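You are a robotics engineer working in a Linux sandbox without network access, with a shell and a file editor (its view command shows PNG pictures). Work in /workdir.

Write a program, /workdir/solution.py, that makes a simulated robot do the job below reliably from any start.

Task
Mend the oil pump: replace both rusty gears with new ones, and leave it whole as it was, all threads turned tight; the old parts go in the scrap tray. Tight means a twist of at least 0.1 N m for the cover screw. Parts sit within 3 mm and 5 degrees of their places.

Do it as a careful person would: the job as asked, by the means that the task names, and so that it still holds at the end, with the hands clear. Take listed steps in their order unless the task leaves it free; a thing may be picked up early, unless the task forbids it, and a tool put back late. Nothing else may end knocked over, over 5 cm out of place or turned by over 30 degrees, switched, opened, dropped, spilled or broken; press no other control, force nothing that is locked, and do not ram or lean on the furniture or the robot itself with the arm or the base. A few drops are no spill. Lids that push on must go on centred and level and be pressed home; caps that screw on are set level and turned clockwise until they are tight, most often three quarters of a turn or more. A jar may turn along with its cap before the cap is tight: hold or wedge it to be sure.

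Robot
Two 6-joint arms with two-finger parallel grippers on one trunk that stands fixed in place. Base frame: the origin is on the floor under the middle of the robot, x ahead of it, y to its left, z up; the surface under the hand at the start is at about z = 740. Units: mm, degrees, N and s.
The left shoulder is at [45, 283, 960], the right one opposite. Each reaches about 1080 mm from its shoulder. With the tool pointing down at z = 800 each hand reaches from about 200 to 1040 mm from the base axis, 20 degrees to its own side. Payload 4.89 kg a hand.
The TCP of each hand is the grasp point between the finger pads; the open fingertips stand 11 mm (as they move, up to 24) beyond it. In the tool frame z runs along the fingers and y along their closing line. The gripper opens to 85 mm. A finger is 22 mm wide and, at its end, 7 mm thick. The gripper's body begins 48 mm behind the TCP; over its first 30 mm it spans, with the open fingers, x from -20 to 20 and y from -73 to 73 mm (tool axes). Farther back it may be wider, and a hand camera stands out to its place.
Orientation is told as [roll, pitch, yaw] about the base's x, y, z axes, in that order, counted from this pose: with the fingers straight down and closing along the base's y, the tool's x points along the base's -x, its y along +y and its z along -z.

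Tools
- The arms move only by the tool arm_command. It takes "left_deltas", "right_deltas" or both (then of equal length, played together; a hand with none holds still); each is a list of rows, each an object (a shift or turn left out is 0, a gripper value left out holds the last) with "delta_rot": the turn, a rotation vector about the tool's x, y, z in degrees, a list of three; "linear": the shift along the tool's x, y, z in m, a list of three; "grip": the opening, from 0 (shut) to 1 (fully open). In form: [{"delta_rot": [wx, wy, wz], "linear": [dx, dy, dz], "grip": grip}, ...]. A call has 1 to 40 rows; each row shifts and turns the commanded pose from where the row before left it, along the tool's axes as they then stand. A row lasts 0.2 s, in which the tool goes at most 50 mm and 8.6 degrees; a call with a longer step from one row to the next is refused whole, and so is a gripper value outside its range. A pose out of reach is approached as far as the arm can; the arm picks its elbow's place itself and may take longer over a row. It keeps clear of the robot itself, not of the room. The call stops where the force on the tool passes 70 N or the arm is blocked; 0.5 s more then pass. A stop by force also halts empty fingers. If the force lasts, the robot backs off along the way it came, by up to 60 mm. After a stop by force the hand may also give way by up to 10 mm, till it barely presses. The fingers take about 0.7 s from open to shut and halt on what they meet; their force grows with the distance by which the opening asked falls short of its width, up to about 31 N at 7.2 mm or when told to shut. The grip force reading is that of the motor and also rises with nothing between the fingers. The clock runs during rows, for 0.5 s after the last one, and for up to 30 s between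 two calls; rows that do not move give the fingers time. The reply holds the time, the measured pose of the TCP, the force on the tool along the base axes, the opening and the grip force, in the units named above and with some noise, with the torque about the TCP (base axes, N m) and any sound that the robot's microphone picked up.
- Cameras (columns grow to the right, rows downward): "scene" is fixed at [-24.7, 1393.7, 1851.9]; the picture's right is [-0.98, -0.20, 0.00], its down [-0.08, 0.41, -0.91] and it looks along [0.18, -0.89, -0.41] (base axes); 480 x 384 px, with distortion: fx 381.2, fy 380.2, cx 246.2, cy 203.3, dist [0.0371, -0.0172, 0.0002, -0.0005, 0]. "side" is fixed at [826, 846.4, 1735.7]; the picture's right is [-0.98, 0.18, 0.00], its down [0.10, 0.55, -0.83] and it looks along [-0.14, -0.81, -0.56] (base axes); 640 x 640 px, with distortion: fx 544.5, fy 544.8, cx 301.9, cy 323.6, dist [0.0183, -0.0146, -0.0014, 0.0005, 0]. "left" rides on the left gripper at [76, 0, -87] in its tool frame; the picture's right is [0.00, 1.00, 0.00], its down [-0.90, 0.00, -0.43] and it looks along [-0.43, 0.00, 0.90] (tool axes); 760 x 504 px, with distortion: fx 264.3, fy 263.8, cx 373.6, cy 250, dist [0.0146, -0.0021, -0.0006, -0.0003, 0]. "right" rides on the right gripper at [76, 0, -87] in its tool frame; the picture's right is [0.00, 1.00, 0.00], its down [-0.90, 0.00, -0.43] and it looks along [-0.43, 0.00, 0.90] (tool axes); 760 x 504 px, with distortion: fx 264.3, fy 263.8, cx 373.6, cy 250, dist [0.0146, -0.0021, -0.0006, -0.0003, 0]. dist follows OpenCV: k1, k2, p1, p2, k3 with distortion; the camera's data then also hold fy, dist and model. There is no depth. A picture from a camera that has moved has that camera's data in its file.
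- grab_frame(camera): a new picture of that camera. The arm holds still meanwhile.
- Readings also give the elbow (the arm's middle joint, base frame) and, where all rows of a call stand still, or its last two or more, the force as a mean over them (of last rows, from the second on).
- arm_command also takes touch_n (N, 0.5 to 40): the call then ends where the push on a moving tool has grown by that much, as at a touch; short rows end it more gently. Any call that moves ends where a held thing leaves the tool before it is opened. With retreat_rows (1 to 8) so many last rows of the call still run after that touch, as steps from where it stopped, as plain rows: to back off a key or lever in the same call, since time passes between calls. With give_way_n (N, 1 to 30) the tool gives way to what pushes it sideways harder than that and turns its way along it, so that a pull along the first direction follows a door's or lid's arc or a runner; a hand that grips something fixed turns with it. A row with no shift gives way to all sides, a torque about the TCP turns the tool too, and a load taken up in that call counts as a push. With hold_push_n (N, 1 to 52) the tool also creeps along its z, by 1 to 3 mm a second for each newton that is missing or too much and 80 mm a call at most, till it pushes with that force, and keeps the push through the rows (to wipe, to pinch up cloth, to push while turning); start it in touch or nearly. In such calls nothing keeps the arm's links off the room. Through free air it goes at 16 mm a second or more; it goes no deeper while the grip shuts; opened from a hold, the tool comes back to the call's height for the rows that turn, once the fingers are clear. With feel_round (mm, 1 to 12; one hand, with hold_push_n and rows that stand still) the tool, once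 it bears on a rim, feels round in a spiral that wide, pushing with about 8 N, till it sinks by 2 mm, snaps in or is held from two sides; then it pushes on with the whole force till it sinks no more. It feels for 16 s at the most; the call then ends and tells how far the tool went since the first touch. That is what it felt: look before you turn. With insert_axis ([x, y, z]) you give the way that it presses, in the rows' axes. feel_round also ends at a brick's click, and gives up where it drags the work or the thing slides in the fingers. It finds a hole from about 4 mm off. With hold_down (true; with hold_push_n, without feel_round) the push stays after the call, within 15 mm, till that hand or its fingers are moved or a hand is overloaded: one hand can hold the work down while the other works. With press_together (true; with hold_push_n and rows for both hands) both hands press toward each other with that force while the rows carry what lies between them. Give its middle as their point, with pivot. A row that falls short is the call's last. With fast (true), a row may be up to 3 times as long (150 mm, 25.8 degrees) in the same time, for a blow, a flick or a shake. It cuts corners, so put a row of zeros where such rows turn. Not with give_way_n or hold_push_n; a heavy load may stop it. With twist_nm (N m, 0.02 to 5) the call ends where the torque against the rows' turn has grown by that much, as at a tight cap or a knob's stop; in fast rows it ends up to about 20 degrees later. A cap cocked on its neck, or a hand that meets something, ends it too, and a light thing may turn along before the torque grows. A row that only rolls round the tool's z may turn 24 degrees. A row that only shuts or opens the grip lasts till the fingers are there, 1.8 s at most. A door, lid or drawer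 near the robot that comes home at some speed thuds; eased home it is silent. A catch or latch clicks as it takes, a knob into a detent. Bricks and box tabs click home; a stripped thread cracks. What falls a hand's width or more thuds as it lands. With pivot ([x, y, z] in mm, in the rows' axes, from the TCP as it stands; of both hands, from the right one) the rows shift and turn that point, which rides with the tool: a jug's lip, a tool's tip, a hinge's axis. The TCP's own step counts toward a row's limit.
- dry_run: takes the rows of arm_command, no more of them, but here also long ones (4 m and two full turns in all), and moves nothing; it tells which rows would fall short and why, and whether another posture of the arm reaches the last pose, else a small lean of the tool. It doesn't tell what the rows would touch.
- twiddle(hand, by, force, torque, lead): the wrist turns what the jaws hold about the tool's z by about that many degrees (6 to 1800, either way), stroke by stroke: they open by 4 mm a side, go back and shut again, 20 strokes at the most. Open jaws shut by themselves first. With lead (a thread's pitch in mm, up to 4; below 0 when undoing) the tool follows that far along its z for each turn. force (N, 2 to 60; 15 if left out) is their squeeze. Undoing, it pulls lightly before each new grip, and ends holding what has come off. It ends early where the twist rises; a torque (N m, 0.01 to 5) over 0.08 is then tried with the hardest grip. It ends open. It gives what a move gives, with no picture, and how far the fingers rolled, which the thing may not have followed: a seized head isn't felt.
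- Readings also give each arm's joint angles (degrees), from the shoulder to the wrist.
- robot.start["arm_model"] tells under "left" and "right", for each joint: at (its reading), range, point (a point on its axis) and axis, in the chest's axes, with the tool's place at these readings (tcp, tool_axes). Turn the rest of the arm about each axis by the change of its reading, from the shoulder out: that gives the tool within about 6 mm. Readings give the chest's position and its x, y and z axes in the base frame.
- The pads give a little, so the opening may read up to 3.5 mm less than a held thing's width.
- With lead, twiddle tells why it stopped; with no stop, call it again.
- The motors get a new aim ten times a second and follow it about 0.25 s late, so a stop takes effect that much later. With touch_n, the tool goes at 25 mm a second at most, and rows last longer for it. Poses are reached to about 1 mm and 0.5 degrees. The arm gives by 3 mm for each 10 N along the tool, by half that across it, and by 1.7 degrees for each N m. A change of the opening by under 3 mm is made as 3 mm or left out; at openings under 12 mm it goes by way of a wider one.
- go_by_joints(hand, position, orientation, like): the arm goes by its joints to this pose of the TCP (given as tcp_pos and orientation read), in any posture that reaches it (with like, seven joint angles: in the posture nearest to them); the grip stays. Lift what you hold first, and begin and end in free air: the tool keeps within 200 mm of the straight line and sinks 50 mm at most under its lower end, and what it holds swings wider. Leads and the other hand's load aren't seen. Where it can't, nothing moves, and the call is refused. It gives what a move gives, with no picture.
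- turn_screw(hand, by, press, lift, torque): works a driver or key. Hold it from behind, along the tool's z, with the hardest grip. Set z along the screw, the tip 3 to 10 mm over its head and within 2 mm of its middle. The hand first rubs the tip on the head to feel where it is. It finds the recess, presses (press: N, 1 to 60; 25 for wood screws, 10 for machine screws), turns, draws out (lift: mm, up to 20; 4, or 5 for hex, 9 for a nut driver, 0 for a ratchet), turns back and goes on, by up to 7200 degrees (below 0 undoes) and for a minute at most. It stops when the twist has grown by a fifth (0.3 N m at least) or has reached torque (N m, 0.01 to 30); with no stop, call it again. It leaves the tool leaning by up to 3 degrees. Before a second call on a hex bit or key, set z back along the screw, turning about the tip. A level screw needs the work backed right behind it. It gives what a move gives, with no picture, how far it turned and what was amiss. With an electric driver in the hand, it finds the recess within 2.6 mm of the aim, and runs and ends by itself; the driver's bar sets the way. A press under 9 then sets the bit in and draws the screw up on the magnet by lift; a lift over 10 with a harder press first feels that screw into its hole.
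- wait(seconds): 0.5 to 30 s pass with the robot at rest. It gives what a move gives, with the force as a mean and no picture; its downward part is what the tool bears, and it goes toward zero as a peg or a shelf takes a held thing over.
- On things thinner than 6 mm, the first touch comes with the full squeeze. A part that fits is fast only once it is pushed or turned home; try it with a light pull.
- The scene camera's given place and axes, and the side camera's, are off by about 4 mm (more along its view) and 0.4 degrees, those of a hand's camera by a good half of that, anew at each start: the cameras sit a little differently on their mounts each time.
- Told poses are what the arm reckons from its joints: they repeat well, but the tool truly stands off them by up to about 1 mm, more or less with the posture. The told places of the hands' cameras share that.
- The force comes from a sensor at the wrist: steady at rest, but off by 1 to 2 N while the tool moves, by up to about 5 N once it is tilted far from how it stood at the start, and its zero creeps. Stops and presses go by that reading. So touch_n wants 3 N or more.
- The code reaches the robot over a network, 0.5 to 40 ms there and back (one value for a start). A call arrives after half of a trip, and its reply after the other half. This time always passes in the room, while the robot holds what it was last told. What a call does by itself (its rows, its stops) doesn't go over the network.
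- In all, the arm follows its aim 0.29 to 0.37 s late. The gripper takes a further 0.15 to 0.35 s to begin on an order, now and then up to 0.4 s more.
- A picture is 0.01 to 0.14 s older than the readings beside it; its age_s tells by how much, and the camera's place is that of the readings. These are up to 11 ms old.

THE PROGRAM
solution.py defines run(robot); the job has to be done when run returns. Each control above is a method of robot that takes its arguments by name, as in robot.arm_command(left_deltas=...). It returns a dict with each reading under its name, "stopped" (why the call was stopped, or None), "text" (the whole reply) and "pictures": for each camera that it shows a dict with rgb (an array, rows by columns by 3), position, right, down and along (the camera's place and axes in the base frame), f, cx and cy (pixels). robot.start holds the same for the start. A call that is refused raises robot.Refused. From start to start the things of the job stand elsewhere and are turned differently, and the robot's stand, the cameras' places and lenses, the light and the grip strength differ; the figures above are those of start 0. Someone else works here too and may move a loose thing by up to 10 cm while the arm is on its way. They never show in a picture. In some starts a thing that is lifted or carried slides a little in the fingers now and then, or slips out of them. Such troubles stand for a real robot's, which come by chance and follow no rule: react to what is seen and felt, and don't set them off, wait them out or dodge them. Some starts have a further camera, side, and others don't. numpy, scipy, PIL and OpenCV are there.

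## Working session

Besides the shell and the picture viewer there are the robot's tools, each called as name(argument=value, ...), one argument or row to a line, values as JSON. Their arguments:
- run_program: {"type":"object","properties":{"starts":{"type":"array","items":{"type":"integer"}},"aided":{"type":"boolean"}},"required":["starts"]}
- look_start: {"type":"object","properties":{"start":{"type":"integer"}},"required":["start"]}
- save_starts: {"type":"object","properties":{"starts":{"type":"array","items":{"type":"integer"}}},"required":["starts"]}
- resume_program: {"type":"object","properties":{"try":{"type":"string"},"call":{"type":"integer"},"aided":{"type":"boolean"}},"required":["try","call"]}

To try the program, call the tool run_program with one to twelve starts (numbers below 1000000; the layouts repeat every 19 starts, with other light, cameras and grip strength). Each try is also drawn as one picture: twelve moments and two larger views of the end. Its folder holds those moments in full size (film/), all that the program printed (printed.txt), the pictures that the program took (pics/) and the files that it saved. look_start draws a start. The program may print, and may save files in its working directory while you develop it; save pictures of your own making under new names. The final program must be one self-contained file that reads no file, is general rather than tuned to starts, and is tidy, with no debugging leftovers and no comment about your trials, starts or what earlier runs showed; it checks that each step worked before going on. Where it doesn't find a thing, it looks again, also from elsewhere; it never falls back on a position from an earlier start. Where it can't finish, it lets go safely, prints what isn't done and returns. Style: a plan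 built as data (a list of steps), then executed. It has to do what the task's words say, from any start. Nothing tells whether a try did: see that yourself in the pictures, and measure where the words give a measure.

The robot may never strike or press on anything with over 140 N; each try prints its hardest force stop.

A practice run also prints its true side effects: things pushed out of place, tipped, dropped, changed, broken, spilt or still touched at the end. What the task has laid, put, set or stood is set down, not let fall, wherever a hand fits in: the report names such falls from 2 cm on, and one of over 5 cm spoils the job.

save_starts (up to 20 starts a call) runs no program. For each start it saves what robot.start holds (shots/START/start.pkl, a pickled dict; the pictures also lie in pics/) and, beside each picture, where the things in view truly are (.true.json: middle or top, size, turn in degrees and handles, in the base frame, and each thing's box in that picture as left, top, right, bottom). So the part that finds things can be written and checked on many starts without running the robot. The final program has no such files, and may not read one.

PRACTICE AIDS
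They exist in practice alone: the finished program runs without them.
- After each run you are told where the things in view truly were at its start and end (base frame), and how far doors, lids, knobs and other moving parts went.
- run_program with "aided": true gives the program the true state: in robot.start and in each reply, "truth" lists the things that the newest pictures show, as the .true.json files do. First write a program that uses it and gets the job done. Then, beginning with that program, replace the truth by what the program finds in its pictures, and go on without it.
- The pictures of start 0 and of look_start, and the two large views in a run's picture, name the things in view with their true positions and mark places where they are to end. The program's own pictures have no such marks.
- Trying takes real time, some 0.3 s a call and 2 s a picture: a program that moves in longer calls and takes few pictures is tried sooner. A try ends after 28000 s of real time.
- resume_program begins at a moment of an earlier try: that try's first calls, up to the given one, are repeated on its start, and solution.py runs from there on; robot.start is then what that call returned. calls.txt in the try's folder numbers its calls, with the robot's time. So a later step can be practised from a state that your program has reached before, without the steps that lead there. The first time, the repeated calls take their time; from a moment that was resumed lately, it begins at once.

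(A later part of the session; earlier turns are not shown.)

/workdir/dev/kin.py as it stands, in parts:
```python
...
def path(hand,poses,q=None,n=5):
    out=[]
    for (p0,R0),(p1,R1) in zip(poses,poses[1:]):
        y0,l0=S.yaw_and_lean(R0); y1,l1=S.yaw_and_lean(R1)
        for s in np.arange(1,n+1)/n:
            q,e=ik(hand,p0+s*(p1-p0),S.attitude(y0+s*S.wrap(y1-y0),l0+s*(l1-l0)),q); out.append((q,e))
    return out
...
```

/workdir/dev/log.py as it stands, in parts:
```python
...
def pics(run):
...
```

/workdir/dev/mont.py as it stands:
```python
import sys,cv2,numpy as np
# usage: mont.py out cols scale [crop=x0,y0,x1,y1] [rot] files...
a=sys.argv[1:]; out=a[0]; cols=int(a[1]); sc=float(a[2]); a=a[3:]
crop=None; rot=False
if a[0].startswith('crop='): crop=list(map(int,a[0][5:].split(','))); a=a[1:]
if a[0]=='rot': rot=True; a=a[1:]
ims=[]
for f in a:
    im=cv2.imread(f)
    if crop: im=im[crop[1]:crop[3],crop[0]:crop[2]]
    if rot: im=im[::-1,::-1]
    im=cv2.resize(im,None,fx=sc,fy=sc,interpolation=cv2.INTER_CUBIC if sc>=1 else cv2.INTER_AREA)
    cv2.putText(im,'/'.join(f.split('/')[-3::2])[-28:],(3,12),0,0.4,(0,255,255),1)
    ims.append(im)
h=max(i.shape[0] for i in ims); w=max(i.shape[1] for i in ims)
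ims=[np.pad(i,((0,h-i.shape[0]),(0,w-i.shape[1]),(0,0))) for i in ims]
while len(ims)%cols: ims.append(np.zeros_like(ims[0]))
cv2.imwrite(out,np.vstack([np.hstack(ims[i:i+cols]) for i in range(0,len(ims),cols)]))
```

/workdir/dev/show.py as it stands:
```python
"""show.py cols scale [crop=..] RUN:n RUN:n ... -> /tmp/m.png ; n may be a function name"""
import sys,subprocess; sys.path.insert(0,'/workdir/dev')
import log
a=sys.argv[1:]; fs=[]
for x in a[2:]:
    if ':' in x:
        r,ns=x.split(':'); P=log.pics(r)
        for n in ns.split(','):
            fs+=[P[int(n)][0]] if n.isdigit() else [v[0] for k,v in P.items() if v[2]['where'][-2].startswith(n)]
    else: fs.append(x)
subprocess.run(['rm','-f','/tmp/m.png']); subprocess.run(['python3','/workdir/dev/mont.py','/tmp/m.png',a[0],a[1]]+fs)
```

```bash
cd /workdir && python3 - <<'E'
import json
for l in open('runs/020_start55/log.jsonl'):
    d=json.loads(l)
    if d.get('n') in (101,102,103):
        print({k:v for k,v in d.items() if k!='truth' and not k.startswith('right')})
E
python3 dev/log.py 020_start44 225 348 | cut -c1-230
```

```text
{'stopped': None, 't': 265.5, 'left_tcp_pos': [838.2, 3.8, 885.8], 'left_orientation': [-0.4, 0.0, 117.3], 'left_ft_force': [0.8, 0.1, 6.7], 'left_ft_torque': [0.01, 0.02, 0.02], 'left_width': 33.6, 'left_finger_force': 42.5, 'left_joint angles': [19.5, 63.5, 0.0, 29.7, 93.5, 90.3, 136.8], 'left_elbow': [415.9, 285.9, 1150.0], "left joints allow a turn about the tool's z of": [310.0, -30.0], 'n': 101, 'call': 'arm_command', 'step': 'undo screw 3', 'where': ['undo_screw:853', 'stroke:824', 'follow:807', 'push:211', 'send:200'], 'text': []}
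{'stopped': None, 't': 266.3, 'left_tcp_pos': [838.2, 3.7, 889.8], 'left_orientation': [-0.1, -0.3, 117.6], 'left_ft_force': [0.1, -0.6, -0.2], 'left_ft_torque': [0.08, 0.04, 0.01], 'left_width': 33.6, 'left_finger_force': 42.6, 'left_joint angles': [19.5, 63.9, 0.0, 28.4, 92.1, 90.3, 137.1], 'left_elbow': [417.0, 286.1, 1146.9], "left joints allow a turn about the tool's z of": [310.0, -30.0], 'n': 102, 'call': 'arm_command', 'step': 'undo screw 3', 'where': ['undo_screw:857', 'leave:828', 'move:215', 'push:211', 'send:200'], 'text': []}
{'stopped': None, 't': 267.7, 'left_tcp_pos': [837.5, 4.3, 986.0], 'left_orientation': [-0.2, -0.2, 117.7], 'left_ft_force': [0.4, -0.1, -0.1], 'left_ft_torque': [0.03, 0.08, 0.01], 'left_width': 33.6, 'left_finger_force': 42.7, 'left_joint angles': [19.5, 70.2, 0.0, 1.3, 71.5, 90.3, 137.1], 'left_elbow': [435.2, 280.1, 1103.8], 'left hand out of reach, approached as far as the arm can': 'row 3 (row 3: joint 3 at its end (1 is at the shoulder); short by 9.0 mm and 0.0 degrees)', "left joints allow a turn about the tool's z of": [310.0, -30.0], 'n': 103, 'call': 'arm_command', 'step': 'take the cover off', 'where': ['take_cover_off:933', 'free_left_hand:759', 'give_driver_to_right_hand:725', 'travel:609', 'move:215', 'push:211', 'send:200'], 'text': []}
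225 444 put_cover_on>travel [726.1 -37.7 856.4] [   0    0 -135] F [ 0.1  0.2 -1.7] w 24.8 5.6 cov[-1.6  0.1 21.4]y-135t0 
226 445 put_cover_on>settle [726.2 -37.6 856.7] [   0    0 -134] F [ 0.2  0.6 -1.9] w 24.8 5.6 cov[-1.8  0.  21.7]y-134t0 
227    pic put_cover_on>look
228 450 put_cover_on>lower [726.7 -37.5 831.7] [   0    0 -135] F [-0.2 -0.4  0.3] w 24.8 5.6 new[-12.1  -0.2  47.7]y-153t0 new[18.3 -0.7 47.7]y11t0 cov[-0.8 -0.1 21.7]y-135t0 stopped in row 22 (left hand): the force on the tool c
229 451 put_cover_on>grip [726.7 -37.5 831.7] [   0    0 -135] F [ 0.2 -0.4 -0.7] w 49.6 5.6 new[-12.1  -0.2  47.7]y-153t0 new[18.3 -0.7 47.7]y11t0 cov[-0.8 -0.1 21.7]y-135t0 
230 452 put_cover_on [726.  -37.4 876.6] [   0    0 -135] F [ 0.3  0.6 -0.8] w 49.6 5.6 
231    pic put_cover_on>look
232 456 take_driver_from_right_hand>travel [ 688.1   17.6 1049.5] [-32  11 -58] F [ 1.3  0.5 -0.3] w 54.9 5.6 
233 458 driver>take_driver_from_right_hand [ 687.8   17.9 1048.8] [-32  11 -58] F [ 0.9  0.8 -0.7] w 54.9 5.6 
234 460 driver>take_driver_from_right_hand [647.6   8.8 994.4] [-33  12 -58] F [ 1.3  0.3 -0.8] w 54.9 5.6 drv[ 2.1 -0.2 24.3]y-176t79 
235 461 take_driver_from_right_hand>settle [648.8   8.8 994.6] [-33  11 -59] F [ 0.8  0.7 -0.7] w 54.9 5.6 drv[ 2.8 -0.7 25.1]y-176t79 
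236 463 e_driver_from_right_hand>shut>grip [648.9   8.7 995.1] [-33  11 -58] F [ 0.7  0.3 -0.6] w 33.5 5.6 drv[ 2.8 -0.5 25.5]y-175t80 
237 464 r>take_driver_from_right_hand>grip [648.8   8.6 994.8] [-33  11 -58] F [ 1.3  0.6 -1.5] w 33.5 40.0 drv[ 2.9 -0.5 25.2]y-175t80 
238 467 r_from_right_hand>right_hand_aside [648.9   8.6 994.8] [-33  11 -58] F [ 1.   0.3 -1.1] w 33.5 40.0 drv[ 3.  -0.6 25.3]y-175t80 
239 469 measure_tip>travel [725.4 -38.8 901.5] [  0   0 -45] F [0.3 0.1 0.5] w 33.5 40.0 drv[ 2.9 -0.3 25.5]y140t83 
240 472 start_screw>measure_tip>lower [725.2 -38.8 895.4] [  0   0 -45] F [ 0.5 -0.1 -0.2] w 33.5 40.0 drv[ 2.9 -0.3 25.4]y138t83 stopped in row 8 (left hand): the force on the tool changed by as much as was asked; the c
241 473 start_screw>measure_tip [725.  -38.9 898.2] [  0   0 -46] F [ 0.7  0.  -0.5] w 33.5 40.0 drv[ 2.8 -0.1 25.2]y137t83 
242    pic start_screw>measure_tip>look
      # find_tip 0.7982046 [723.59 -39.89 824.8 ]
243 476 come>travel [736.3   6.6 895.2] [  0   0 115] F [ 0.5 -0.3  0.4] w 33.2 40.0 drv[ 2.7  0.4 21.2]y-70t83 
244 478 start_screw>stroke>follow [735.1   7.5 886.8] [ 0  0 68] F [ 0.  -0.5 -0.4] w 33.2 40.0 drv[ 2.8  0.1 20.8]y-117t83 
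      # feel z 813.40 screw [736.96  6.47] tip [ 0.36 -2.2 73.4 ] F [-0.5 -0.2 -0.8] twist -0.01 w 33.20
245 481 start_screw>stroke>follow [738.    5.1 883.9] [   0    0 -158] F [1.6 3.9 1.5] w 33.2 40.0 drv[ 3.   0.4 20.9]y19t83 
      # feel z 810.51 screw [737.15  7.41] tip [-0.57 -1.96 73.4 ] F [1.1 4.2 1.1] twist -0.02 w 33.20
246 482 start_screw>leave [737.7   4.3 891. ] [   0    0 -158] F [ 0.1  0.  -0.8] w 33.2 40.0 drv[ 3.7 -0.4 21. ]y17t83 
247 486 come>travel [768.6 -27.6 895.5] [  0   0 114] F [0.  0.  0.3] w 33.2 40.0 drv[ 2.8 -0.3 20.5]y-70t83 
248 488 start_screw>stroke>follow [767.8 -25.6 885.8] [ 0  0 67] F [ 0.  -0.2 -0.6] w 33.2 40.0 drv[ 3.   0.7 20.8]y-117t83 
      # feel z 812.41 screw [770.01 -26. ] tip [-0.31 -2.04 73.4 ] F [ 0. -0.2 -0.9] twist -0.00 w 33.20
249 490 start_screw>stroke>follow [771.2 -27.2 883.4] [   0    0 -159] F [-0.2  3.7  1.9] w 33.2 40.0 drv[ 3.2  0.1 21.4]y20t84 
      # feel z 810.02 screw [769.56 -25.42] tip [-0.62 -1.38 73.4 ] F [-0.2 3.7 1.6] twist -0.01 w 33.20
250 491 start_screw>leave [771.1 -28.  889.8] [   0    0 -159] F [ 0.3  0.3 -0.9] w 33.2 40.0 drv[ 3.2  0.1 20.8]y16t84 
251 496 come>travel [695.6 -67.6 896.3] [  0   0 108] F [ 0.   0.3 -0.2] w 33.2 40.0 drv[ 2.4  0.5 21.3]y-74t83 
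252 498 start_screw>stroke>follow [695.8 -66.3 885.5] [ 0  0 62] F [-0.2 -0.2 -1. ] w 33.2 40.0 drv[ 3.2  0.4 20.5]y-121t83 
      # feel z 812.10 screw [697.18 -66.57] tip [-0.59 -1.23 73.4 ] F [-0.2 -0.5 -0.8] twist -0.01 w 33.20
253 500 start_screw>stroke>follow [697.7 -66.9 881.8] [   0    0 -164] F [ 0.1  2.  -0.5] w 33.2 40.0 drv[ 3.5  0.1 20.8]y13t83 
      # feel z 808.40 screw [696.73 -66.18] tip [-0.69 -0.64 73.4 ] F [ 0.1 1.7 -0.3] twist -0.01 w 33.20
254 501 start_screw>leave [697.4 -67.9 890. ] [   0    0 -164] F [ 0.   0.1 -0.6] w 33.2 40.0 drv[ 3.8  0.1 21. ]y10t83 
255 504 measure_tip>travel [725.9 -37.1 903.7] [  0   0 -45] F [ 0.2  0.  -0.5] w 33.2 40.0 drv[ 2.8  0.1 20.7]y130t83 
256 507 tighten_screw>measure_tip>lower [725.  -38.  891.1] [  0   0 -45] F [0.3 0.1 0.4] w 33.2 40.0 drv[ 3.5  0.7 21.1]y130t83 stopped in row 13 (left hand): the force on the tool changed by as much as was asked; the 
257 508 tighten_screw>measure_tip [725.  -38.  893.7] [  0   0 -45] F [ 0.5 -0.1 -0.2] w 33.2 40.0 drv[ 3.5  0.7 20.7]y130t83 
258    pic tighten_screw>measure_tip>look
      # find_tip 0.79226005 [724.52 -37.96 824.6 ]
259 511 come>travel [737.2   8.5 891.3] [  0   0 115] F [ 0.4  0.  -0.1] w 33.2 40.0 drv[ 2.6  0.3 21.3]y-69t83 
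260 513 tighten_screw>stroke>follow [736.9   6.5 882.9] [ 0  0 68] F [-1.6 -1.7  7.4] w 33.2 40.0 drv[ 2.5  0.  20.9]y-113t83 
      # feel z 813.80 screw [737.2  6.44] tip [-0.51 -0.01 69.1 ] F [-2. -1.7 7.5] twist 0.00 w 33.20
261 516 tighten_screw>stroke>follow [737.9   6.3 881.7] [   0    0 -158] F [ 1.2 -2.5  6.9] w 33.2 40.0 drv[ 3.5 -0.4 20.7]y18t83 
      # feel z 812.60 screw [737.4  6.27] tip [-0.45 -0.26 69.1 ] F [ 0.8 -2.5 7. ] twist 0.00 w 33.20
262 521 tighten_screw>stroke>follow [736.8   6.2 881.5] [ 0  0 68] F [0.8 0.6 6.9] w 33.2 40.0 drv[ 2.4 -0.1 21.5]y-116t83 
      # feel z 812.40 screw [737.44  6.37] tip [-0.37 -0.33 69.1 ] F [0.4 0.6 7. ] twist -0.04 w 33.20
263 524 tighten_screw>stroke>follow [737.8   6.  880.8] [   0    0 -158] F [ 1.4 -1.4  6.3] w 33.2 40.0 drv[ 3.3  0.3 20.8]y18t83 
      # feel z 811.70 screw [737.45  6.3 ] tip [-0.31 -0.37 69.1 ] F [ 1. -1.4 6.4] twist -0.02 w 33.20
264 528 tighten_screw>stroke>follow [737.    6.2 880.7] [ 0  0 68] F [ 0.8 -0.1  7.7] w 33.2 40.0 drv[ 2.4  0.1 20.7]y-116t83 
      # feel z 811.60 screw [737.48  6.29] tip [-0.29 -0.34 69.1 ] F [ 0.4 -0.1 7.8] twist 0.01 w 33.20
265 531 tighten_screw>stroke>follow [738.1   6.  880. ] [   0    0 -158] F [2.  0.3 7.5] w 33.2 40.0 drv[ 3.1  0.2 21. ]y19t83 
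      # feel z 810.90 screw [737.51  6.33] tip [-0.34 -0.34 69.1 ] F [1.6 0.3 7.6] twist -0.03 w 33.20
266 536 tighten_screw>stroke>follow [737.1   6.3 879.9] [ 0  0 68] F [1.2 0.2 6.7] w 33.2 40.0 drv[ 2.4  0.2 20.9]y-115t83 
      # feel z 810.80 screw [737.52  6.28] tip [-0.36 -0.3 69.1 ] F [0.8 0.2 6.8] twist -0.01 w 33.20
267 539 tighten_screw>stroke>follow [737.9   6.2 879. ] [   0    0 -158] F [1.1 0.8 8.3] w 33.2 40.0 drv[ 3.1  0.4 21. ]y18t83 
      # feel z 809.90 screw [737.53  6.33] tip [-0.41 -0.28 69.1 ] F [0.7 0.8 8.4] twist -0.01 w 33.20
268 544 tighten_screw>stroke>follow [737.2   6.2 879.2] [ 0  0 68] F [ 1.1 -1.4  6. ] w 33.2 40.0 drv[ 2.5  0.2 21.2]y-118t83 
      # feel z 810.10 screw [737.53  6.31] tip [-0.42 -0.28 69.1 ] F [ 0.7 -1.4 6.1] twist -0.01 w 33.20
269 547 tighten_screw>stroke>follow [738.1   5.9 878.3] [   0    0 -158] F [0.4 0.  7.8] w 33.2 40.0 drv[ 3.1  0.2 20.3]y20t83 
      # feel z 809.20 screw [737.54  6.33] tip [-0.43 -0.27 69.1 ] F [0. 0. 7.9] twist -0.02 w 33.20
270 551 tighten_screw>stroke>follow [736.9   6.  878.4] [ 0  0 68] F [0.7 0.8 7.9] w 33.2 40.0 drv[ 3.2 -0.3 21.4]y-117t83 
      # feel z 809.30 screw [737.52  6.37] tip [-0.42 -0.31 69.1 ] F [0.3 0.8 8. ] twist -0.03 w 33.20
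271 554 tighten_screw>stroke>follow [737.5   6.7 877.7] [   0    0 -158] F [ 1.2 -0.4  8.9] w 33.2 40.0 drv[ 3.7 -0.1 20.7]y13t83 
      # feel z 808.60 screw [737.48  6.37] tip [-0.4 -0.29 69.1 ] F [ 0.8 -0.4 9. ] twist -0.01 w 33.20
272 559 tighten_screw>stroke>follow [737.1   6.1 877.7] [ 0  0 68] F [0.  1.1 7. ] w 33.2 40.0 drv[ 3.3 -0.2 20.7]y-118t83 
      # feel z 808.60 screw [737.48  6.42] tip [-0.36 -0.33 69.1 ] F [-0.4 1.1 7.1] twist 0.00 w 33.20
273 564 tighten_screw>stroke>follow [738.1   6.2 876.9] [   0    0 -158] F [1.7 0.  6.8] w 33.2 40.0 drv[ 3.   0.4 20.9]y18t83 
      # feel z 807.80 screw [737.49  6.45] tip [-0.39 -0.32 69.1 ] F [1.3 0. 6.9] twist -0.01 w 33.20
274 568 tighten_screw>stroke>follow [737.    6.3 876.8] [ 0  0 68] F [ 1.8 -1.3  7.4] w 33.2 40.0 drv[ 2.4  0.2 20.8]y-114t83 
      # feel z 807.70 screw [737.56  6.35] tip [-0.42 -0.2 69.1 ] F [ 1.4 -1.3 7.5] twist 0.01 w 33.20
275 573 tighten_screw>stroke>follow [738.2   6.7 876. ] [   0    0 -158] F [ 1.8 -1.1  4.6] w 33.2 40.0 drv[ 3.2 -0.1 21. ]y17t84 
      # feel z 806.90 screw [737.54  6.39] tip [-0.43 -0.15 69.1 ] F [ 1.4 -1.1 4.7] twist -0.01 w 33.20
276 578 tighten_screw>stroke>follow [737.    5.6 876. ] [ 0  0 68] F [0.1 1.  6.2] w 33.2 40.0 drv[ 2.9 -0.  21. ]y-117t84 
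      # feel z 806.91 screw [737.55  6.4 ] tip [-0.42 -0.15 69.1 ] F [-0.3 1.  6.3] twist 0.00 w 33.20
277 580 tighten_screw>stroke>follow [736.9   6.7 876. ] [ 0  0 -4] F [ 0.  -0.5  0.1] w 33.2 40.0 drv[ 2.9  0.1 21. ]y172t83 stopped in row 8 (left hand): the torque grew by the amount asked; the commanded pose is n
      # feel z 806.90 screw [737.46  6.38] tip [-0.49 -0.1 69.1 ] F [-0.4 -0.5 0.2] twist -0.03 w 33.20 stopped in row 8 (left hand):
278 581 tighten_screw>follow [737.    6.7 876. ] [  0   0 -10] F [-0.2  0.1  3.6] w 33.2 40.0 drv[ 3.2  0.8 21. ]y166t83 
      # feel z 806.90 screw [737.44  6.37] tip [-0.5 -0.08 69.1 ] F [-0.6 0.1 3.7] twist 0.33 w 33.20
279 582 tighten_screw>follow [737.    6.3 876. ] [  0   0 -17] F [-1.3  0.7  4.8] w 33.2 40.0 drv[ 3.3  0.7 21. ]y156t83 
      # feel z 806.90 screw [737.41  6.38] tip [-0.54 -0.07 69.1 ] F [-1.7 0.7 4.9] twist 0.44 w 33.20
280 583 tighten_screw>leave [737.1   6.4 876. ] [  0   0 -18] F [ 1.4 -0.4 -6.7] w 33.2 40.0 drv[ 3.4  0.6 21. ]y157t83 
281 585 measure_tip>travel [724.5 -37.3 903.6] [  0   0 -46] F [ 0.2  0.  -0.4] w 33.2 40.0 drv[ 2.7  0.5 20.6]y127t83 
282 588 tighten_screw>measure_tip>lower [725.  -38.5 890.9] [  0   0 -46] F [0.2 0.2 0.4] w 33.2 40.0 drv[ 3.2  0.2 20.9]y127t83 stopped in row 13 (left hand): the force on the tool changed by as much as was asked; the 
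283 589 tighten_screw>measure_tip [725.1 -38.4 893.7] [  0   0 -45] F [-0.3  0.4 -0.3] w 33.2 40.0 drv[ 3.1  0.2 20.7]y131t83 
284    pic tighten_screw>measure_tip>look
      # find_tip 0.7941251 [724.19 -38.36 824.8 ]
285 592 come>travel [768.6 -25.  890.4] [  0   0 114] F [-0.7 -0.7  0. ] w 33.2 40.0 drv[ 3.2 -0.1 20.4]y-72t83 
286 594 tighten_screw>stroke>follow [769.8 -26.4 881.7] [ 0  0 67] F [-0.2 -2.5  5.2] w 33.2 40.0 drv[ 3.1  0.7 20.7]y-117t83 
      # feel z 812.79 screw [769.88 -26.25] tip [-0.33 0.12 68.91] F [ 0.5 -1.8 5.2] twist 0.02 w 33.20
287 597 tighten_screw>stroke>follow [770.3 -25.7 881. ] [   0    0 -160] F [-0.7 -1.4  7. ] w 33.2 40.0 drv[ 2.8  0.2 21. ]y13t83 
      # feel z 812.09 screw [769.98 -26.2 ] tip [-0.43 0.06 68.91] F [ 0. -0.7 7. ] twist 0.00 w 33.20
288 602 tighten_screw>stroke>follow [769.9 -26.9 880.8] [ 0  0 67] F [-0.5 -0.5  5.9] w 33.2 40.0 drv[ 2.7  0.8 20.8]y-121t83 
      # feel z 811.90 screw [769.94 -26.15] tip [-0.44 -0.  68.91] F [0.2 0.2 5.9] twist 0.02 w 33.20
289 605 tighten_screw>stroke>follow [770.1 -26.  880.4] [   0    0 -159] F [-1.6 -1.9  8. ] w 33.2 40.0 drv[ 3.   0.  20.4]y13t83 
      # feel z 811.49 screw [769.98 -26.21] tip [-0.42 -0.06 68.91] F [-0.9 -1.2 8. ] twist 0.01 w 33.20
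290 610 tighten_screw>stroke>follow [769.4 -26.7 880.1] [ 0  0 67] F [ 0.5 -2.4  5.7] w 33.2 40.0 drv[ 2.7  0.4 21.1]y-117t83 
      # feel z 811.19 screw [769.95 -26.29] tip [-0.49 -0.01 68.91] F [ 1.2 -1.7 5.7] twist 0.01 w 33.20
291 613 tighten_screw>stroke>follow [770.5 -25.9 879.5] [   0    0 -159] F [-0.8 -1.4  7.9] w 33.2 40.0 drv[ 3.7  0.4 20.5]y14t83 
      # feel z 810.60 screw [769.93 -26.31] tip [-0.47 -0.  68.91] F [-0.1 -0.7 7.9] twist 0.00 w 33.20
292 617 tighten_screw>stroke>follow [770.  -26.9 879.4] [ 0  0 66] F [-0.8 -1.2  8.2] w 33.2 40.0 drv[ 2.7  0.9 20.4]y-121t83 
      # feel z 810.49 screw [769.93 -26.33] tip [-0.48 0.02 68.91] F [-0.1 -0.5 8.2] twist -0.00 w 33.20
293 620 tighten_screw>stroke>follow [770.1 -26.3 878.7] [   0    0 -159] F [0.9 0.2 8.1] w 33.2 40.0 drv[ 3.1 -0.2 20.7]y15t83 
      # feel z 809.79 screw [769.97 -26.31] tip [-0.53 0.  68.91] F [1.6 0.9 8.1] twist 0.00 w 33.20
294 624 tighten_screw>stroke>follow [770.1 -26.8 878.6] [ 0  0 66] F [-0.7 -2.5  7.6] w 33.2 40.0 drv[ 2.4  0.  20.6]y-122t83 
      # feel z 809.69 screw [769.96 -26.34] tip [-0.56 0.01 68.91] F [ 0. -1.8 7.6] twist -0.02 w 33.20
295 627 tighten_screw>stroke>follow [770.3 -26.3 878.1] [   0    0 -159] F [ 0.2 -1.5  8.9] w 33.2 40.0 drv[ 2.9 -0.3 21.1]y16t83 
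      # feel z 809.19 screw [770.01 -26.35] tip [-0.59 -0.03 68.91] F [ 0.9 -0.8 8.9] twist -0.02 w 33.20
296 632 tighten_screw>stroke>follow [770.1 -26.6 878. ] [ 0  0 66] F [ 0.3 -0.7  7.1] w 33.2 40.0 drv[ 3.   0.9 21. ]y-121t83 
      # feel z 809.09 screw [770.08 -26.32] tip [-0.52 -0.01 68.91] F [1. 0. 7.1] twist -0.02 w 33.20
297 637 tighten_screw>stroke>follow [770.4 -25.9 877.4] [   0    0 -160] F [0.8 0.5 5.9] w 33.2 40.0 drv[ 2.7  0.  20.4]y13t83 
      # feel z 808.49 screw [770.09 -26.26] tip [-0.57 0.02 68.91] F [1.5 1.2 5.9] twist -0.01 w 33.20
298 642 tighten_screw>stroke>follow [769.8 -26.5 877.4] [ 0  0 66] F [ 1.2 -1.6  7. ] w 33.2 40.0 drv[ 2.9  0.7 21.4]y-120t83 
      # feel z 808.49 screw [770.09 -26.26] tip [-0.57 0.03 68.91] F [ 1.9 -0.9 7. ] twist 0.00 w 33.20
299 646 tighten_screw>stroke>follow [770.8 -26.2 876.6] [   0    0 -159] F [-0.3 -1.8  5.7] w 33.2 40.0 drv[ 3.5  0.1 20.6]y16t83 
      # feel z 807.70 screw [770.1 -26.28] tip [-0.57 0.01 68.91] F [ 0.4 -1.1 5.7] twist -0.00 w 33.20
300 651 tighten_screw>stroke>follow [769.8 -26.9 876.4] [ 0  0 67] F [-1.2  0.3  8. ] w 33.2 40.0 drv[ 2.6  0.8 20.4]y-120t83 
      # feel z 807.49 screw [770.08 -26.27] tip [-0.58 -0.01 68.91] F [-0.5 1.  8. ] twist 0.02 w 33.20
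301 656 tighten_screw>stroke>follow [770.5 -25.8 875.9] [   0    0 -159] F [-1.   0.3  5.3] w 33.2 40.0 drv[ 2.6  0.1 20.9]y14t83 
      # feel z 806.99 screw [770.03 -26.21] tip [-0.6  0.07 68.91] F [-0.3 1.  5.3] twist 0.03 w 33.20
302 661 tighten_screw>stroke>follow [770.  -27.  875.9] [ 0  0 67] F [-1.7 -0.7  6.8] w 33.2 40.0 drv[ 2.3  0.1 20.9]y-121t83 
      # feel z 807.00 screw [770. -26.2] tip [-0.61 0.05 68.91] F [-1.  0.  6.8] twist 0.57 w 33.20
303 662 tighten_screw>stroke>follow [769.6 -26.4 875.8] [ 0  0 41] F [-0.2 -0.1  0.1] w 33.2 40.0 drv[ 3.   0.6 20.8]y-143t83 stopped in row 5 (left hand): the torque grew by the amount asked; the commanded pose is n
      # feel z 806.89 screw [770.03 -26.2 ] tip [-0.59 0.05 68.91] F [0.5 0.6 0.1] twist 0.01 w 33.20 stopped in row 5 (left hand):
304 663 tighten_screw>follow [769.5 -26.3 875.8] [ 0  0 35] F [-0.5  0.5  3.6] w 33.2 40.0 drv[ 3.   0.1 20.8]y-150t83 
      # feel z 806.89 screw [770.03 -26.18] tip [-0.58 0.03 68.91] F [0.2 1.2 3.6] twist 0.05 w 33.20
305 664 tighten_screw>follow [769.5 -26.6 875.8] [ 0  0 30] F [-0.5 -0.3  4.8] w 33.2 40.0 drv[ 2.9  0.  20.8]y-157t83 
      # feel z 806.89 screw [770.05 -26.18] tip [-0.57 0.04 68.91] F [0.2 0.4 4.8] twist 1.04 w 33.20
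306 665 tighten_screw>leave [769.5 -26.6 875.8] [ 0  0 29] F [ 0.6 -0.5 -2.2] w 33.2 40.0 drv[ 2.4  0.9 20.8]y-157t83 
307 667 measure_tip>travel [724.9 -36.6 903.7] [  0   0 -46] F [0.2 0.1 0. ] w 34.4 40.0 drv[ 1.7 -1.  22.7]y148t85 
308 670 tighten_screw>measure_tip>lower [724.7 -37.7 892.8] [  0   0 -46] F [ 0.   0.  -0.4] w 34.4 40.0 drv[ 1.6 -0.8 22.8]y149t85 stopped in row 11 (left hand): the force on the tool changed by as much as was asked; the 
309 671 tighten_screw>measure_tip [725.  -38.9 896. ] [  0   0 -45] F [ 0.1  0.7 -0.3] w 34.4 40.0 drv[ 2.  -0.8 23. ]y149t85 
310    pic tighten_screw>measure_tip>look
      # find_tip 0.77991563 [724.44 -41.74 825.2 ]
311 674 come>travel [694.8 -68.  892.6] [  0   0 109] F [0.4 0.1 0.3] w 34.4 40.0 drv[ 2.2 -0.4 22.6]y-56t85 
312 676 tighten_screw>stroke>follow [694.2 -67.9 883.6] [ 0  0 62] F [-1.4 -0.5  8.5] w 34.4 40.0 drv[ 1.8 -0.7 22.6]y-104t85 
      # feel z 812.80 screw [696.85 -67.01] tip [-2.43 -1.89 70.8 ] F [-1.8 -0.6 8.2] twist -0.02 w 34.40
313 679 tighten_screw>stroke>follow [700.4 -67.8 882.9] [   0    0 -164] F [0.3 0.1 8.3] w 34.4 40.0 drv[ 2.  -1.2 22.9]y32t85 
      # feel z 812.11 screw [697.04 -66.54] tip [-2.93 -1.8 70.8 ] F [-0.1 0.  8. ] twist -0.01 w 34.40
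314 684 tighten_screw>stroke>follow [694.  -67.7 882.9] [ 0  0 62] F [ 2.3 -0.3  7.8] w 34.1 40.0 drv[ 2.  -1.  22.9]y-104t85 
      # feel z 812.11 screw [697.17 -66.46] tip [-2.77 -1.83 70.8 ] F [ 1.9 -0.4 7.5] twist -0.00 w 34.10
315 687 tighten_screw>stroke>follow [700.2 -68.  882.3] [   0    0 -164] F [0.  0.2 9.3] w 34.1 40.0 drv[ 2.  -0.3 23.3]y30t85 
      # feel z 811.51 screw [697.11 -66.53] tip [-2.68 -1.82 70.8 ] F [-0.4 0.1 9. ] twist -0.01 w 34.10
316 692 tighten_screw>stroke>follow [694.6 -67.3 882.1] [ 0  0 62] F [ 2.  -0.4  7.9] w 34.1 40.0 drv[ 1.7 -0.2 23.1]y-109t84 
      # feel z 811.30 screw [697.27 -66.5 ] tip [-2.52 -1.78 70.8 ] F [ 1.6 -0.5 7.6] twist -0.00 w 34.10
317 695 tighten_screw>stroke>follow [700.2 -67.7 881.5] [   0    0 -164] F [1.5 1.3 9.5] w 34.1 40.0 drv[ 2.3 -1.1 22.5]y27t85 
      # feel z 810.72 screw [697.23 -66.49] tip [-2.5 -1.73 70.8 ] F [1.1 1.2 9.2] twist -0.04 w 34.10
318 699 tighten_screw>stroke>follow [694.5 -68.  881.4] [ 0  0 62] F [1.9 0.3 6.6] w 34.1 40.0 drv[ 2.1 -0.5 22.4]y-108t85 
      # feel z 810.61 screw [697.3 -66.49] tip [-2.44 -1.69 70.8 ] F [1.5 0.2 6.3] twist 0.01 w 34.10
319 702 tighten_screw>stroke>follow [699.8 -67.2 880.7] [   0    0 -164] F [1.1 1.6 9.3] w 34.1 40.0 drv[ 2.5 -0.6 22.7]y24t85 
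      # feel z 809.91 screw [697.19 -66.45] tip [-2.39 -1.58 70.8 ] F [0.7 1.5 9. ] twist -0.03 w 34.10
320 707 tighten_screw>stroke>follow [694.6 -67.7 880.7] [ 0  0 62] F [-0.3 -0.6  6.4] w 34.1 40.0 drv[ 2.3 -0.5 22.7]y-109t84 
      # feel z 809.90 screw [697.18 -66.49] tip [-2.41 -1.55 70.8 ] F [-0.7 -0.7 6.1] twist 0.01 w 34.10
321 710 tighten_screw>stroke>follow [700.4 -67.4 880.1] [   0    0 -164] F [-1.2  1.4  9.1] w 34.1 40.0 drv[ 2.  -0.8 23.1]y27t85 
      # feel z 809.33 screw [697.13 -66.41] tip [-2.42 -1.46 70.8 ] F [-1.6 1.3 8.8] twist 0.00 w 34.10
322 714 tighten_screw>stroke>follow [694.6 -67.7 879.9] [ 0  0 62] F [1.6 0.8 6.4] w 34.1 40.0 drv[ 2.3 -0.5 22.9]y-109t85 
      # feel z 809.11 screw [697.2 -66.42] tip [-2.37 -1.41 70.8 ] F [1.2 0.7 6.1] twist 0.02 w 34.10
323 717 tighten_screw>stroke>follow [700.  -67.2 879.3] [   0    0 -164] F [-0.2  1.2 10.2] w 34.1 40.0 drv[ 2.3 -0.5 22.3]y24t85 
      # feel z 808.51 screw [697.17 -66.38] tip [-2.37 -1.36 70.8 ] F [-0.6 1.1 9.9] twist 0.00 w 34.10
324 722 tighten_screw>stroke>follow [694.8 -67.8 879.2] [ 0  0 62] F [0.9 1.3 7.2] w 34.1 40.0 drv[ 2.3 -0.2 23.2]y-110t84 
      # feel z 808.41 screw [697.23 -66.39] tip [-2.34 -1.31 70.8 ] F [0.5 1.2 6.9] twist -0.00 w 34.10
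325 726 tighten_screw>stroke>follow [699.7 -67.2 878.5] [   0    0 -164] F [1.8 1.5 7.7] w 34.1 40.0 drv[ 2.5 -0.5 22.5]y22t84 
      # feel z 807.70 screw [697.24 -66.37] tip [-2.36 -1.3 70.8 ] F [1.4 1.4 7.4] twist -0.01 w 34.10
326 731 tighten_screw>stroke>follow [695.1 -67.9 878.5] [ 0  0 62] F [1.2 0.1 6.9] w 34.1 40.0 drv[ 2.3 -0.  22.5]y-114t84 
      # feel z 807.70 screw [697.26 -66.41] tip [-2.37 -1.25 70.8 ] F [0.8 0. 6.6] twist -0.02 w 34.10
327 736 tighten_screw>stroke>follow [699.4 -67.  877.8] [   0    0 -164] F [ 2.4 -0.1  6.1] w 34.1 40.0 drv[ 2.8 -0.3 22.8]y20t84 
      # feel z 807.00 screw [697.21 -66.43] tip [-2.32 -1.24 70.8 ] F [ 2. -0.2 5.8] twist 0.04 w 34.10
328 740 tighten_screw>stroke>follow [695.7 -68.1 877.7] [ 0  0 63] F [0.8 0.6 6.8] w 34.1 40.0 drv[ 2.  -0.3 22.7]y-116t84 
      # feel z 806.90 screw [697.28 -66.47] tip [-2.28 -1.16 70.8 ] F [0.4 0.5 6.5] twist 0.53 w 34.10
329 742 tighten_screw>stroke>follow [694.7 -66.7 877.7] [ 0  0 37] F [ 0.5 -0.3  0. ] w 34.1 40.0 drv[ 2.1  0.1 22.7]y-136t84 stopped in row 4 (left hand): the torque grew by the amount asked; the commanded pose is n
      # feel z 806.91 screw [697.32 -66.52] tip [-2.26 -1.1 70.8 ] F [ 0.1 -0.4 -0.3] twist -0.01 w 34.10 stopped in row 4 (left hand):
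330 742 tighten_screw>follow [695.1 -67.1 877.8] [ 0  0 32] F [ 0.5 -1.   3.1] w 34.1 40.0 drv[ 2.3  0.3 22.8]y-147t84 
      # feel z 807.00 screw [697.34 -66.56] tip [-2.25 -1.06 70.8 ] F [ 0.1 -1.1 2.8] twist 0.40 w 34.10
331 743 tighten_screw>leave [695.2 -67.1 877.8] [ 0  0 31] F [ 2.  -1.8 -6.6] w 34.1 40.0 drv[ 2.3  0.3 22.8]y-148t84 
332 747 give_driver_to_right_hand>travel [647.9  12.3 999.2] [-33  11 -59] F [ 1.2 -0.3 -1.6] w 34.1 40.0 drv[ 1.5 -0.6 23. ]y-173t80 
333    pic give_driver_to_right_hand>look
334 751 d_driver>give_driver_to_right_hand [647.8  12.2 999. ] [-33  11 -59] F [ 0.8 -0.7 -1.5] w 34.1 40.0 drv[ 1.6 -0.6 22.7]y-173t80 
335 753 ive_driver_to_right_hand>shut>grip [648.2  11.  999.1] [-33  11 -59] F [ 3.1 -3.9 -2.4] w 34.1 5.9 drv[ 2.  -0.7 23. ]y-173t80 
336 754 ver>give_driver_to_right_hand>grip [647.2  11.9 999. ] [-33  11 -59] F [ 1.4 -0.3 -1. ] w 54.9 5.6 drv[-0.8  0.1 22.9]y-174t79 
337 757 driver>take_driver_from_right_hand [645.3  16.9 998.8] [-62 -52   6] F [-0.5 -1.7  1.3] w 54.9 5.6 drv[21.1 -1.1  9.5]y-175t79 
338 759 e_driver_from_right_hand>shut>grip [645.2  16.9 999.2] [-62 -52   6] F [-0.3 -1.2  1.3] w 34.1 5.6 drv[21.4 -0.8  9.7]y-174t79 
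339 760 r>take_driver_from_right_hand>grip [645.3  16.7 998.9] [-62 -52   6] F [-0.3 -2.1  1. ] w 34.1 40.0 drv[22.  -0.4  9.6]y-174t79 
340 763 r_from_right_hand>right_hand_aside [645.5  16.6 998.7] [-62 -52   6] F [-0.6 -1.8  1. ] w 34.1 40.0 drv[21.9 -0.6  9.4]y-174t79 
341 768 put_driver_back>travel [819.3 200.  825.5] [ 0  0 46] F [ 0.1 -0.5 -0.1] w 34.1 40.0 drv[21.5 -0.7  9.5]y-132t10 
342    pic put_driver_back>look
343 769 put_driver_back [819.8 200.  771.9] [ 0  0 46] F [0.1 0.6 0. ] w 34.1 40.0 drv[21.7 -0.4 10.1]y-133t10 
344 771 put_driver_back>lower [820.1 200.1 766.6] [ 0  0 46] F [0.4 0.2 1.3] w 34.1 40.0 drv[21.4 -1.   9.6]y-133t10 stopped in row 8 (left hand): the force on the tool changed by as much as was asked; the c
345 773 put_driver_back>grip [820.1 200.1 766.6] [ 0  0 46] F [0.2 0.1 0.3] w 55.2 40.0 drv[22.1 -3.1 10.6]y-133t0 
346 775 put_driver_back [820.  199.2 850.3] [ 0  0 46] F [ 0.2 -0.4 -0.3] w 55.2 40.0 
347    pic put_driver_back>look
348 776 draw_back [ 820.6  200.2 1000. ] [ 0  0 46] F [-0.1 -0.1 -0.7] w 55.2 40.0 
```

```bash
cd /workdir && python3 - <<'E'
import sys; sys.path.insert(0,'dev')
import log
P=log.pics('020_start44')
print([(n,v[2]['where'][-2].split(':')[0]) for n,v in P.items()])
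E
python3 dev/show.py 3 0.66 020_start44:scrap_gear,fit_gear
```

```text
[(2, 'look_at'), (4, 'find_the_pump'), (6, 'find_the_pump'), (8, 'find_the_pump'), (10, 'find_the_pump'), (12, 'look_at'), (14, 'seek'), (17, 'pick_up_driver'), (19, 'pick_up_driver'), (21, 'give_driver_to_right_hand'), (33, 'measure_tip'), (59, 'measure_tip'), (85, 'measure_tip'), (109, 'give_driver_to_right_hand'), (116, 'look_at'), (120, 'lift_cover'), (123, 'lift_cover'), (125, 'take_cover_off'), (130, 'take_cover_off'), (132, 'look_at'), (134, 'look_at'), (136, 'look_at'), (137, 'seek'), (139, 'scrap_gear'), (143, 'scrap_gear'), (145, 'scrap_gear'), (150, 'scrap_gear'), (152, 'look_at'), (153, 'seek'), (155, 'scrap_gear'), (159, 'scrap_gear'), (161, 'scrap_gear'), (166, 'scrap_gear'), (168, 'look_at'), (170, 'seek'), (172, 'pick_up_new_gear'), (174, 'pick_up_new_gear'), (176, 'pick_up_new_gear'), (178, 'fit_gear'), (180, 'fit_gear'), (188, 'fit_gear'), (190, 'look_at'), (192, 'look_at'), (194, 'look_at'), (196, 'seek'), (198, 'pick_up_new_gear'), (200, 'pick_up_new_gear'), (202, 'pick_up_new_gear'), (204, 'fit_gear'), (206, 'fit_gear'), (214, 'fit_gear'), (216, 'seek'), (220, 'lift_cover'), (223, 'lift_cover'), (224, 'put_cover_on'), (227, 'put_cover_on'), (231, 'put_cover_on'), (242, 'measure_tip'), (258, 'measure_tip'), (284, 'measure_tip'), (310, 'measure_tip'), (333, 'give_driver_to_right_hand'), (342, 'put_driver_back'), (347, 'put_driver_back')]
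```

View /tmp/m.png

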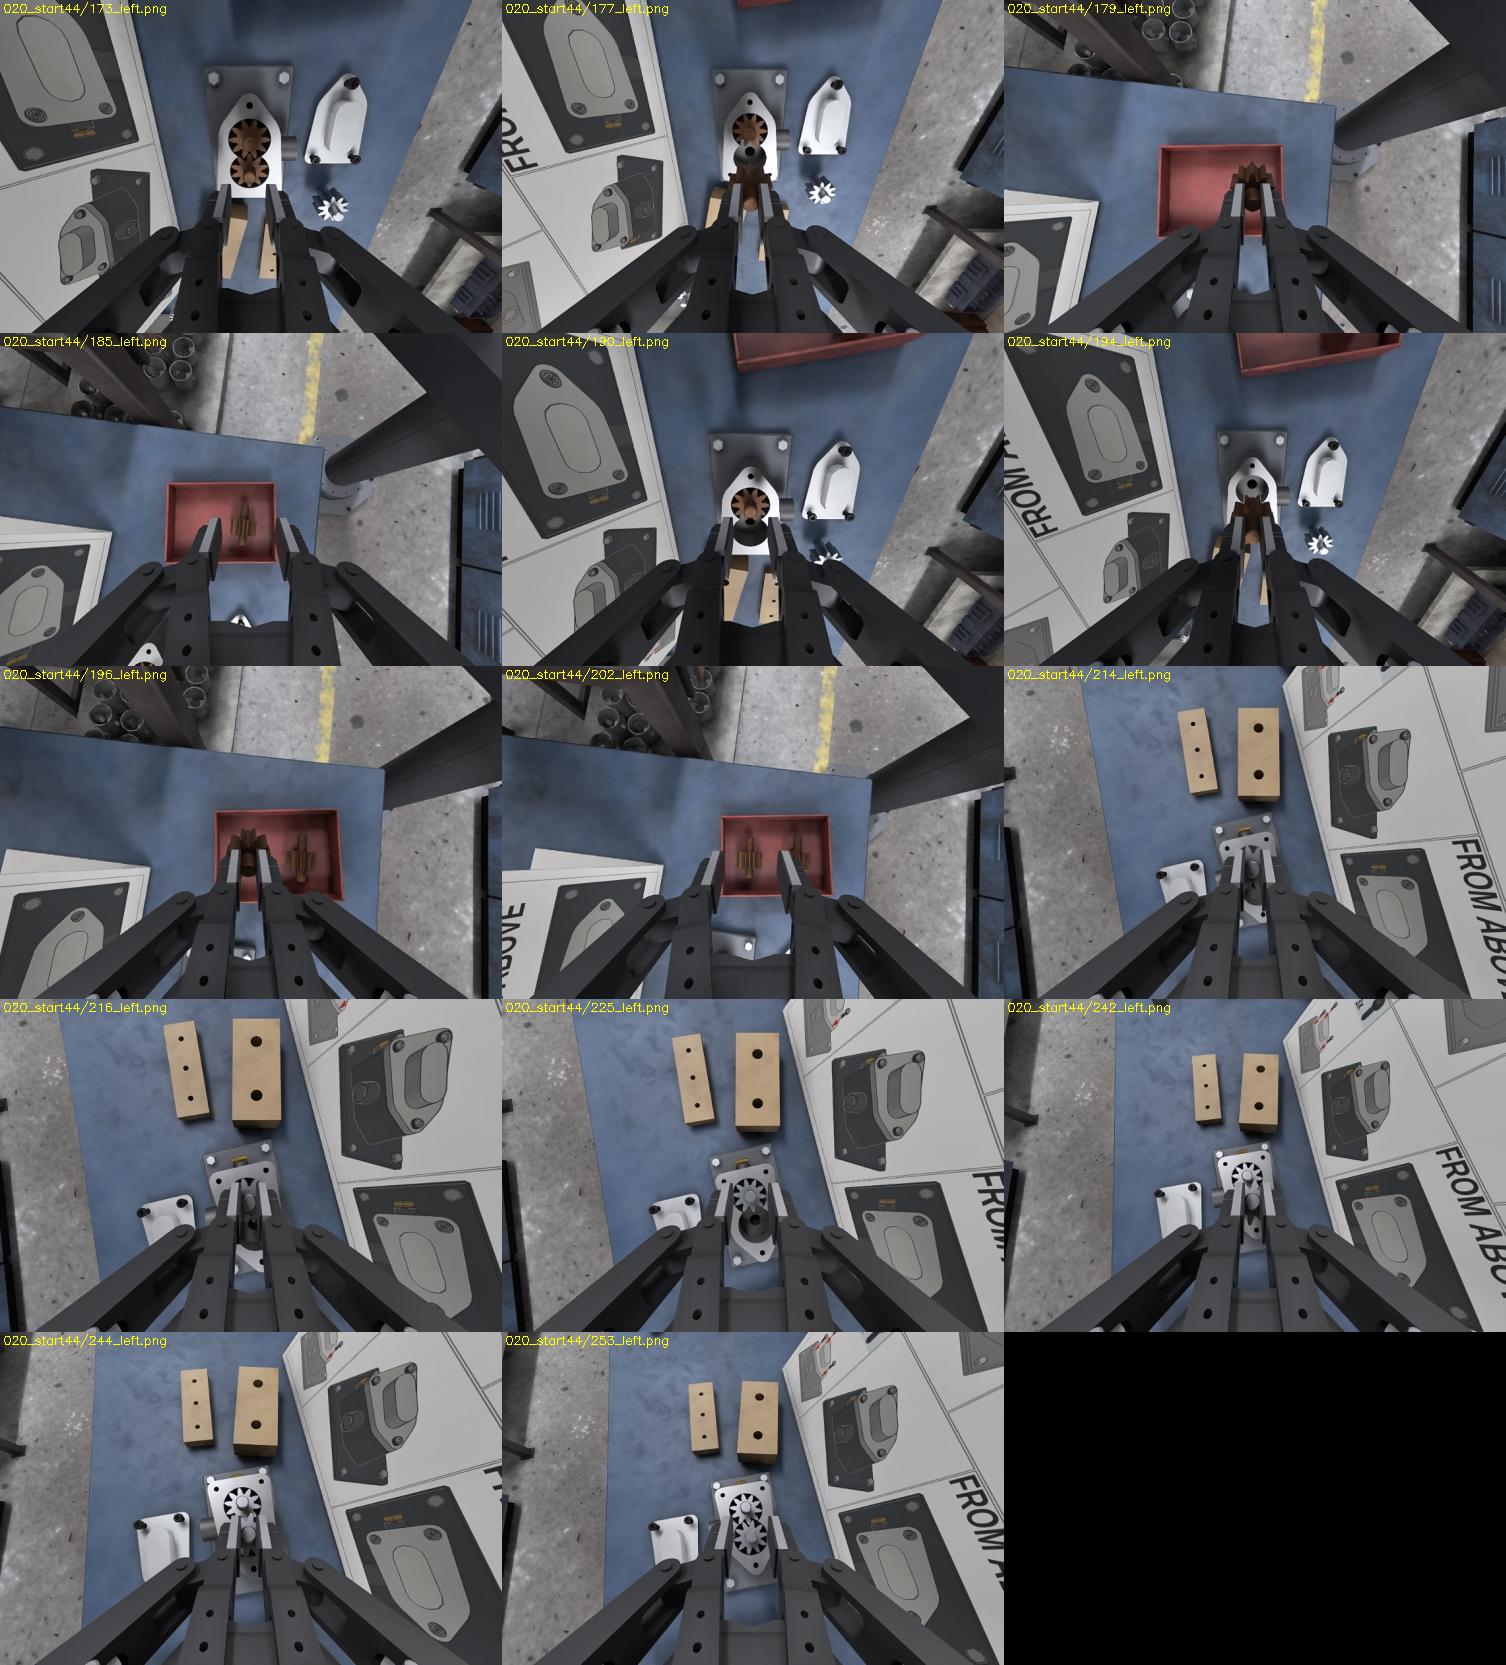

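```bash
cd /workdir && python3 dev/show.py 4 1.2 crop=220,90,530,400 020_start44:17,19,21,342,120,123,125,223,227,231,172,174,176,178,180,214
```

```text
(no output)
```

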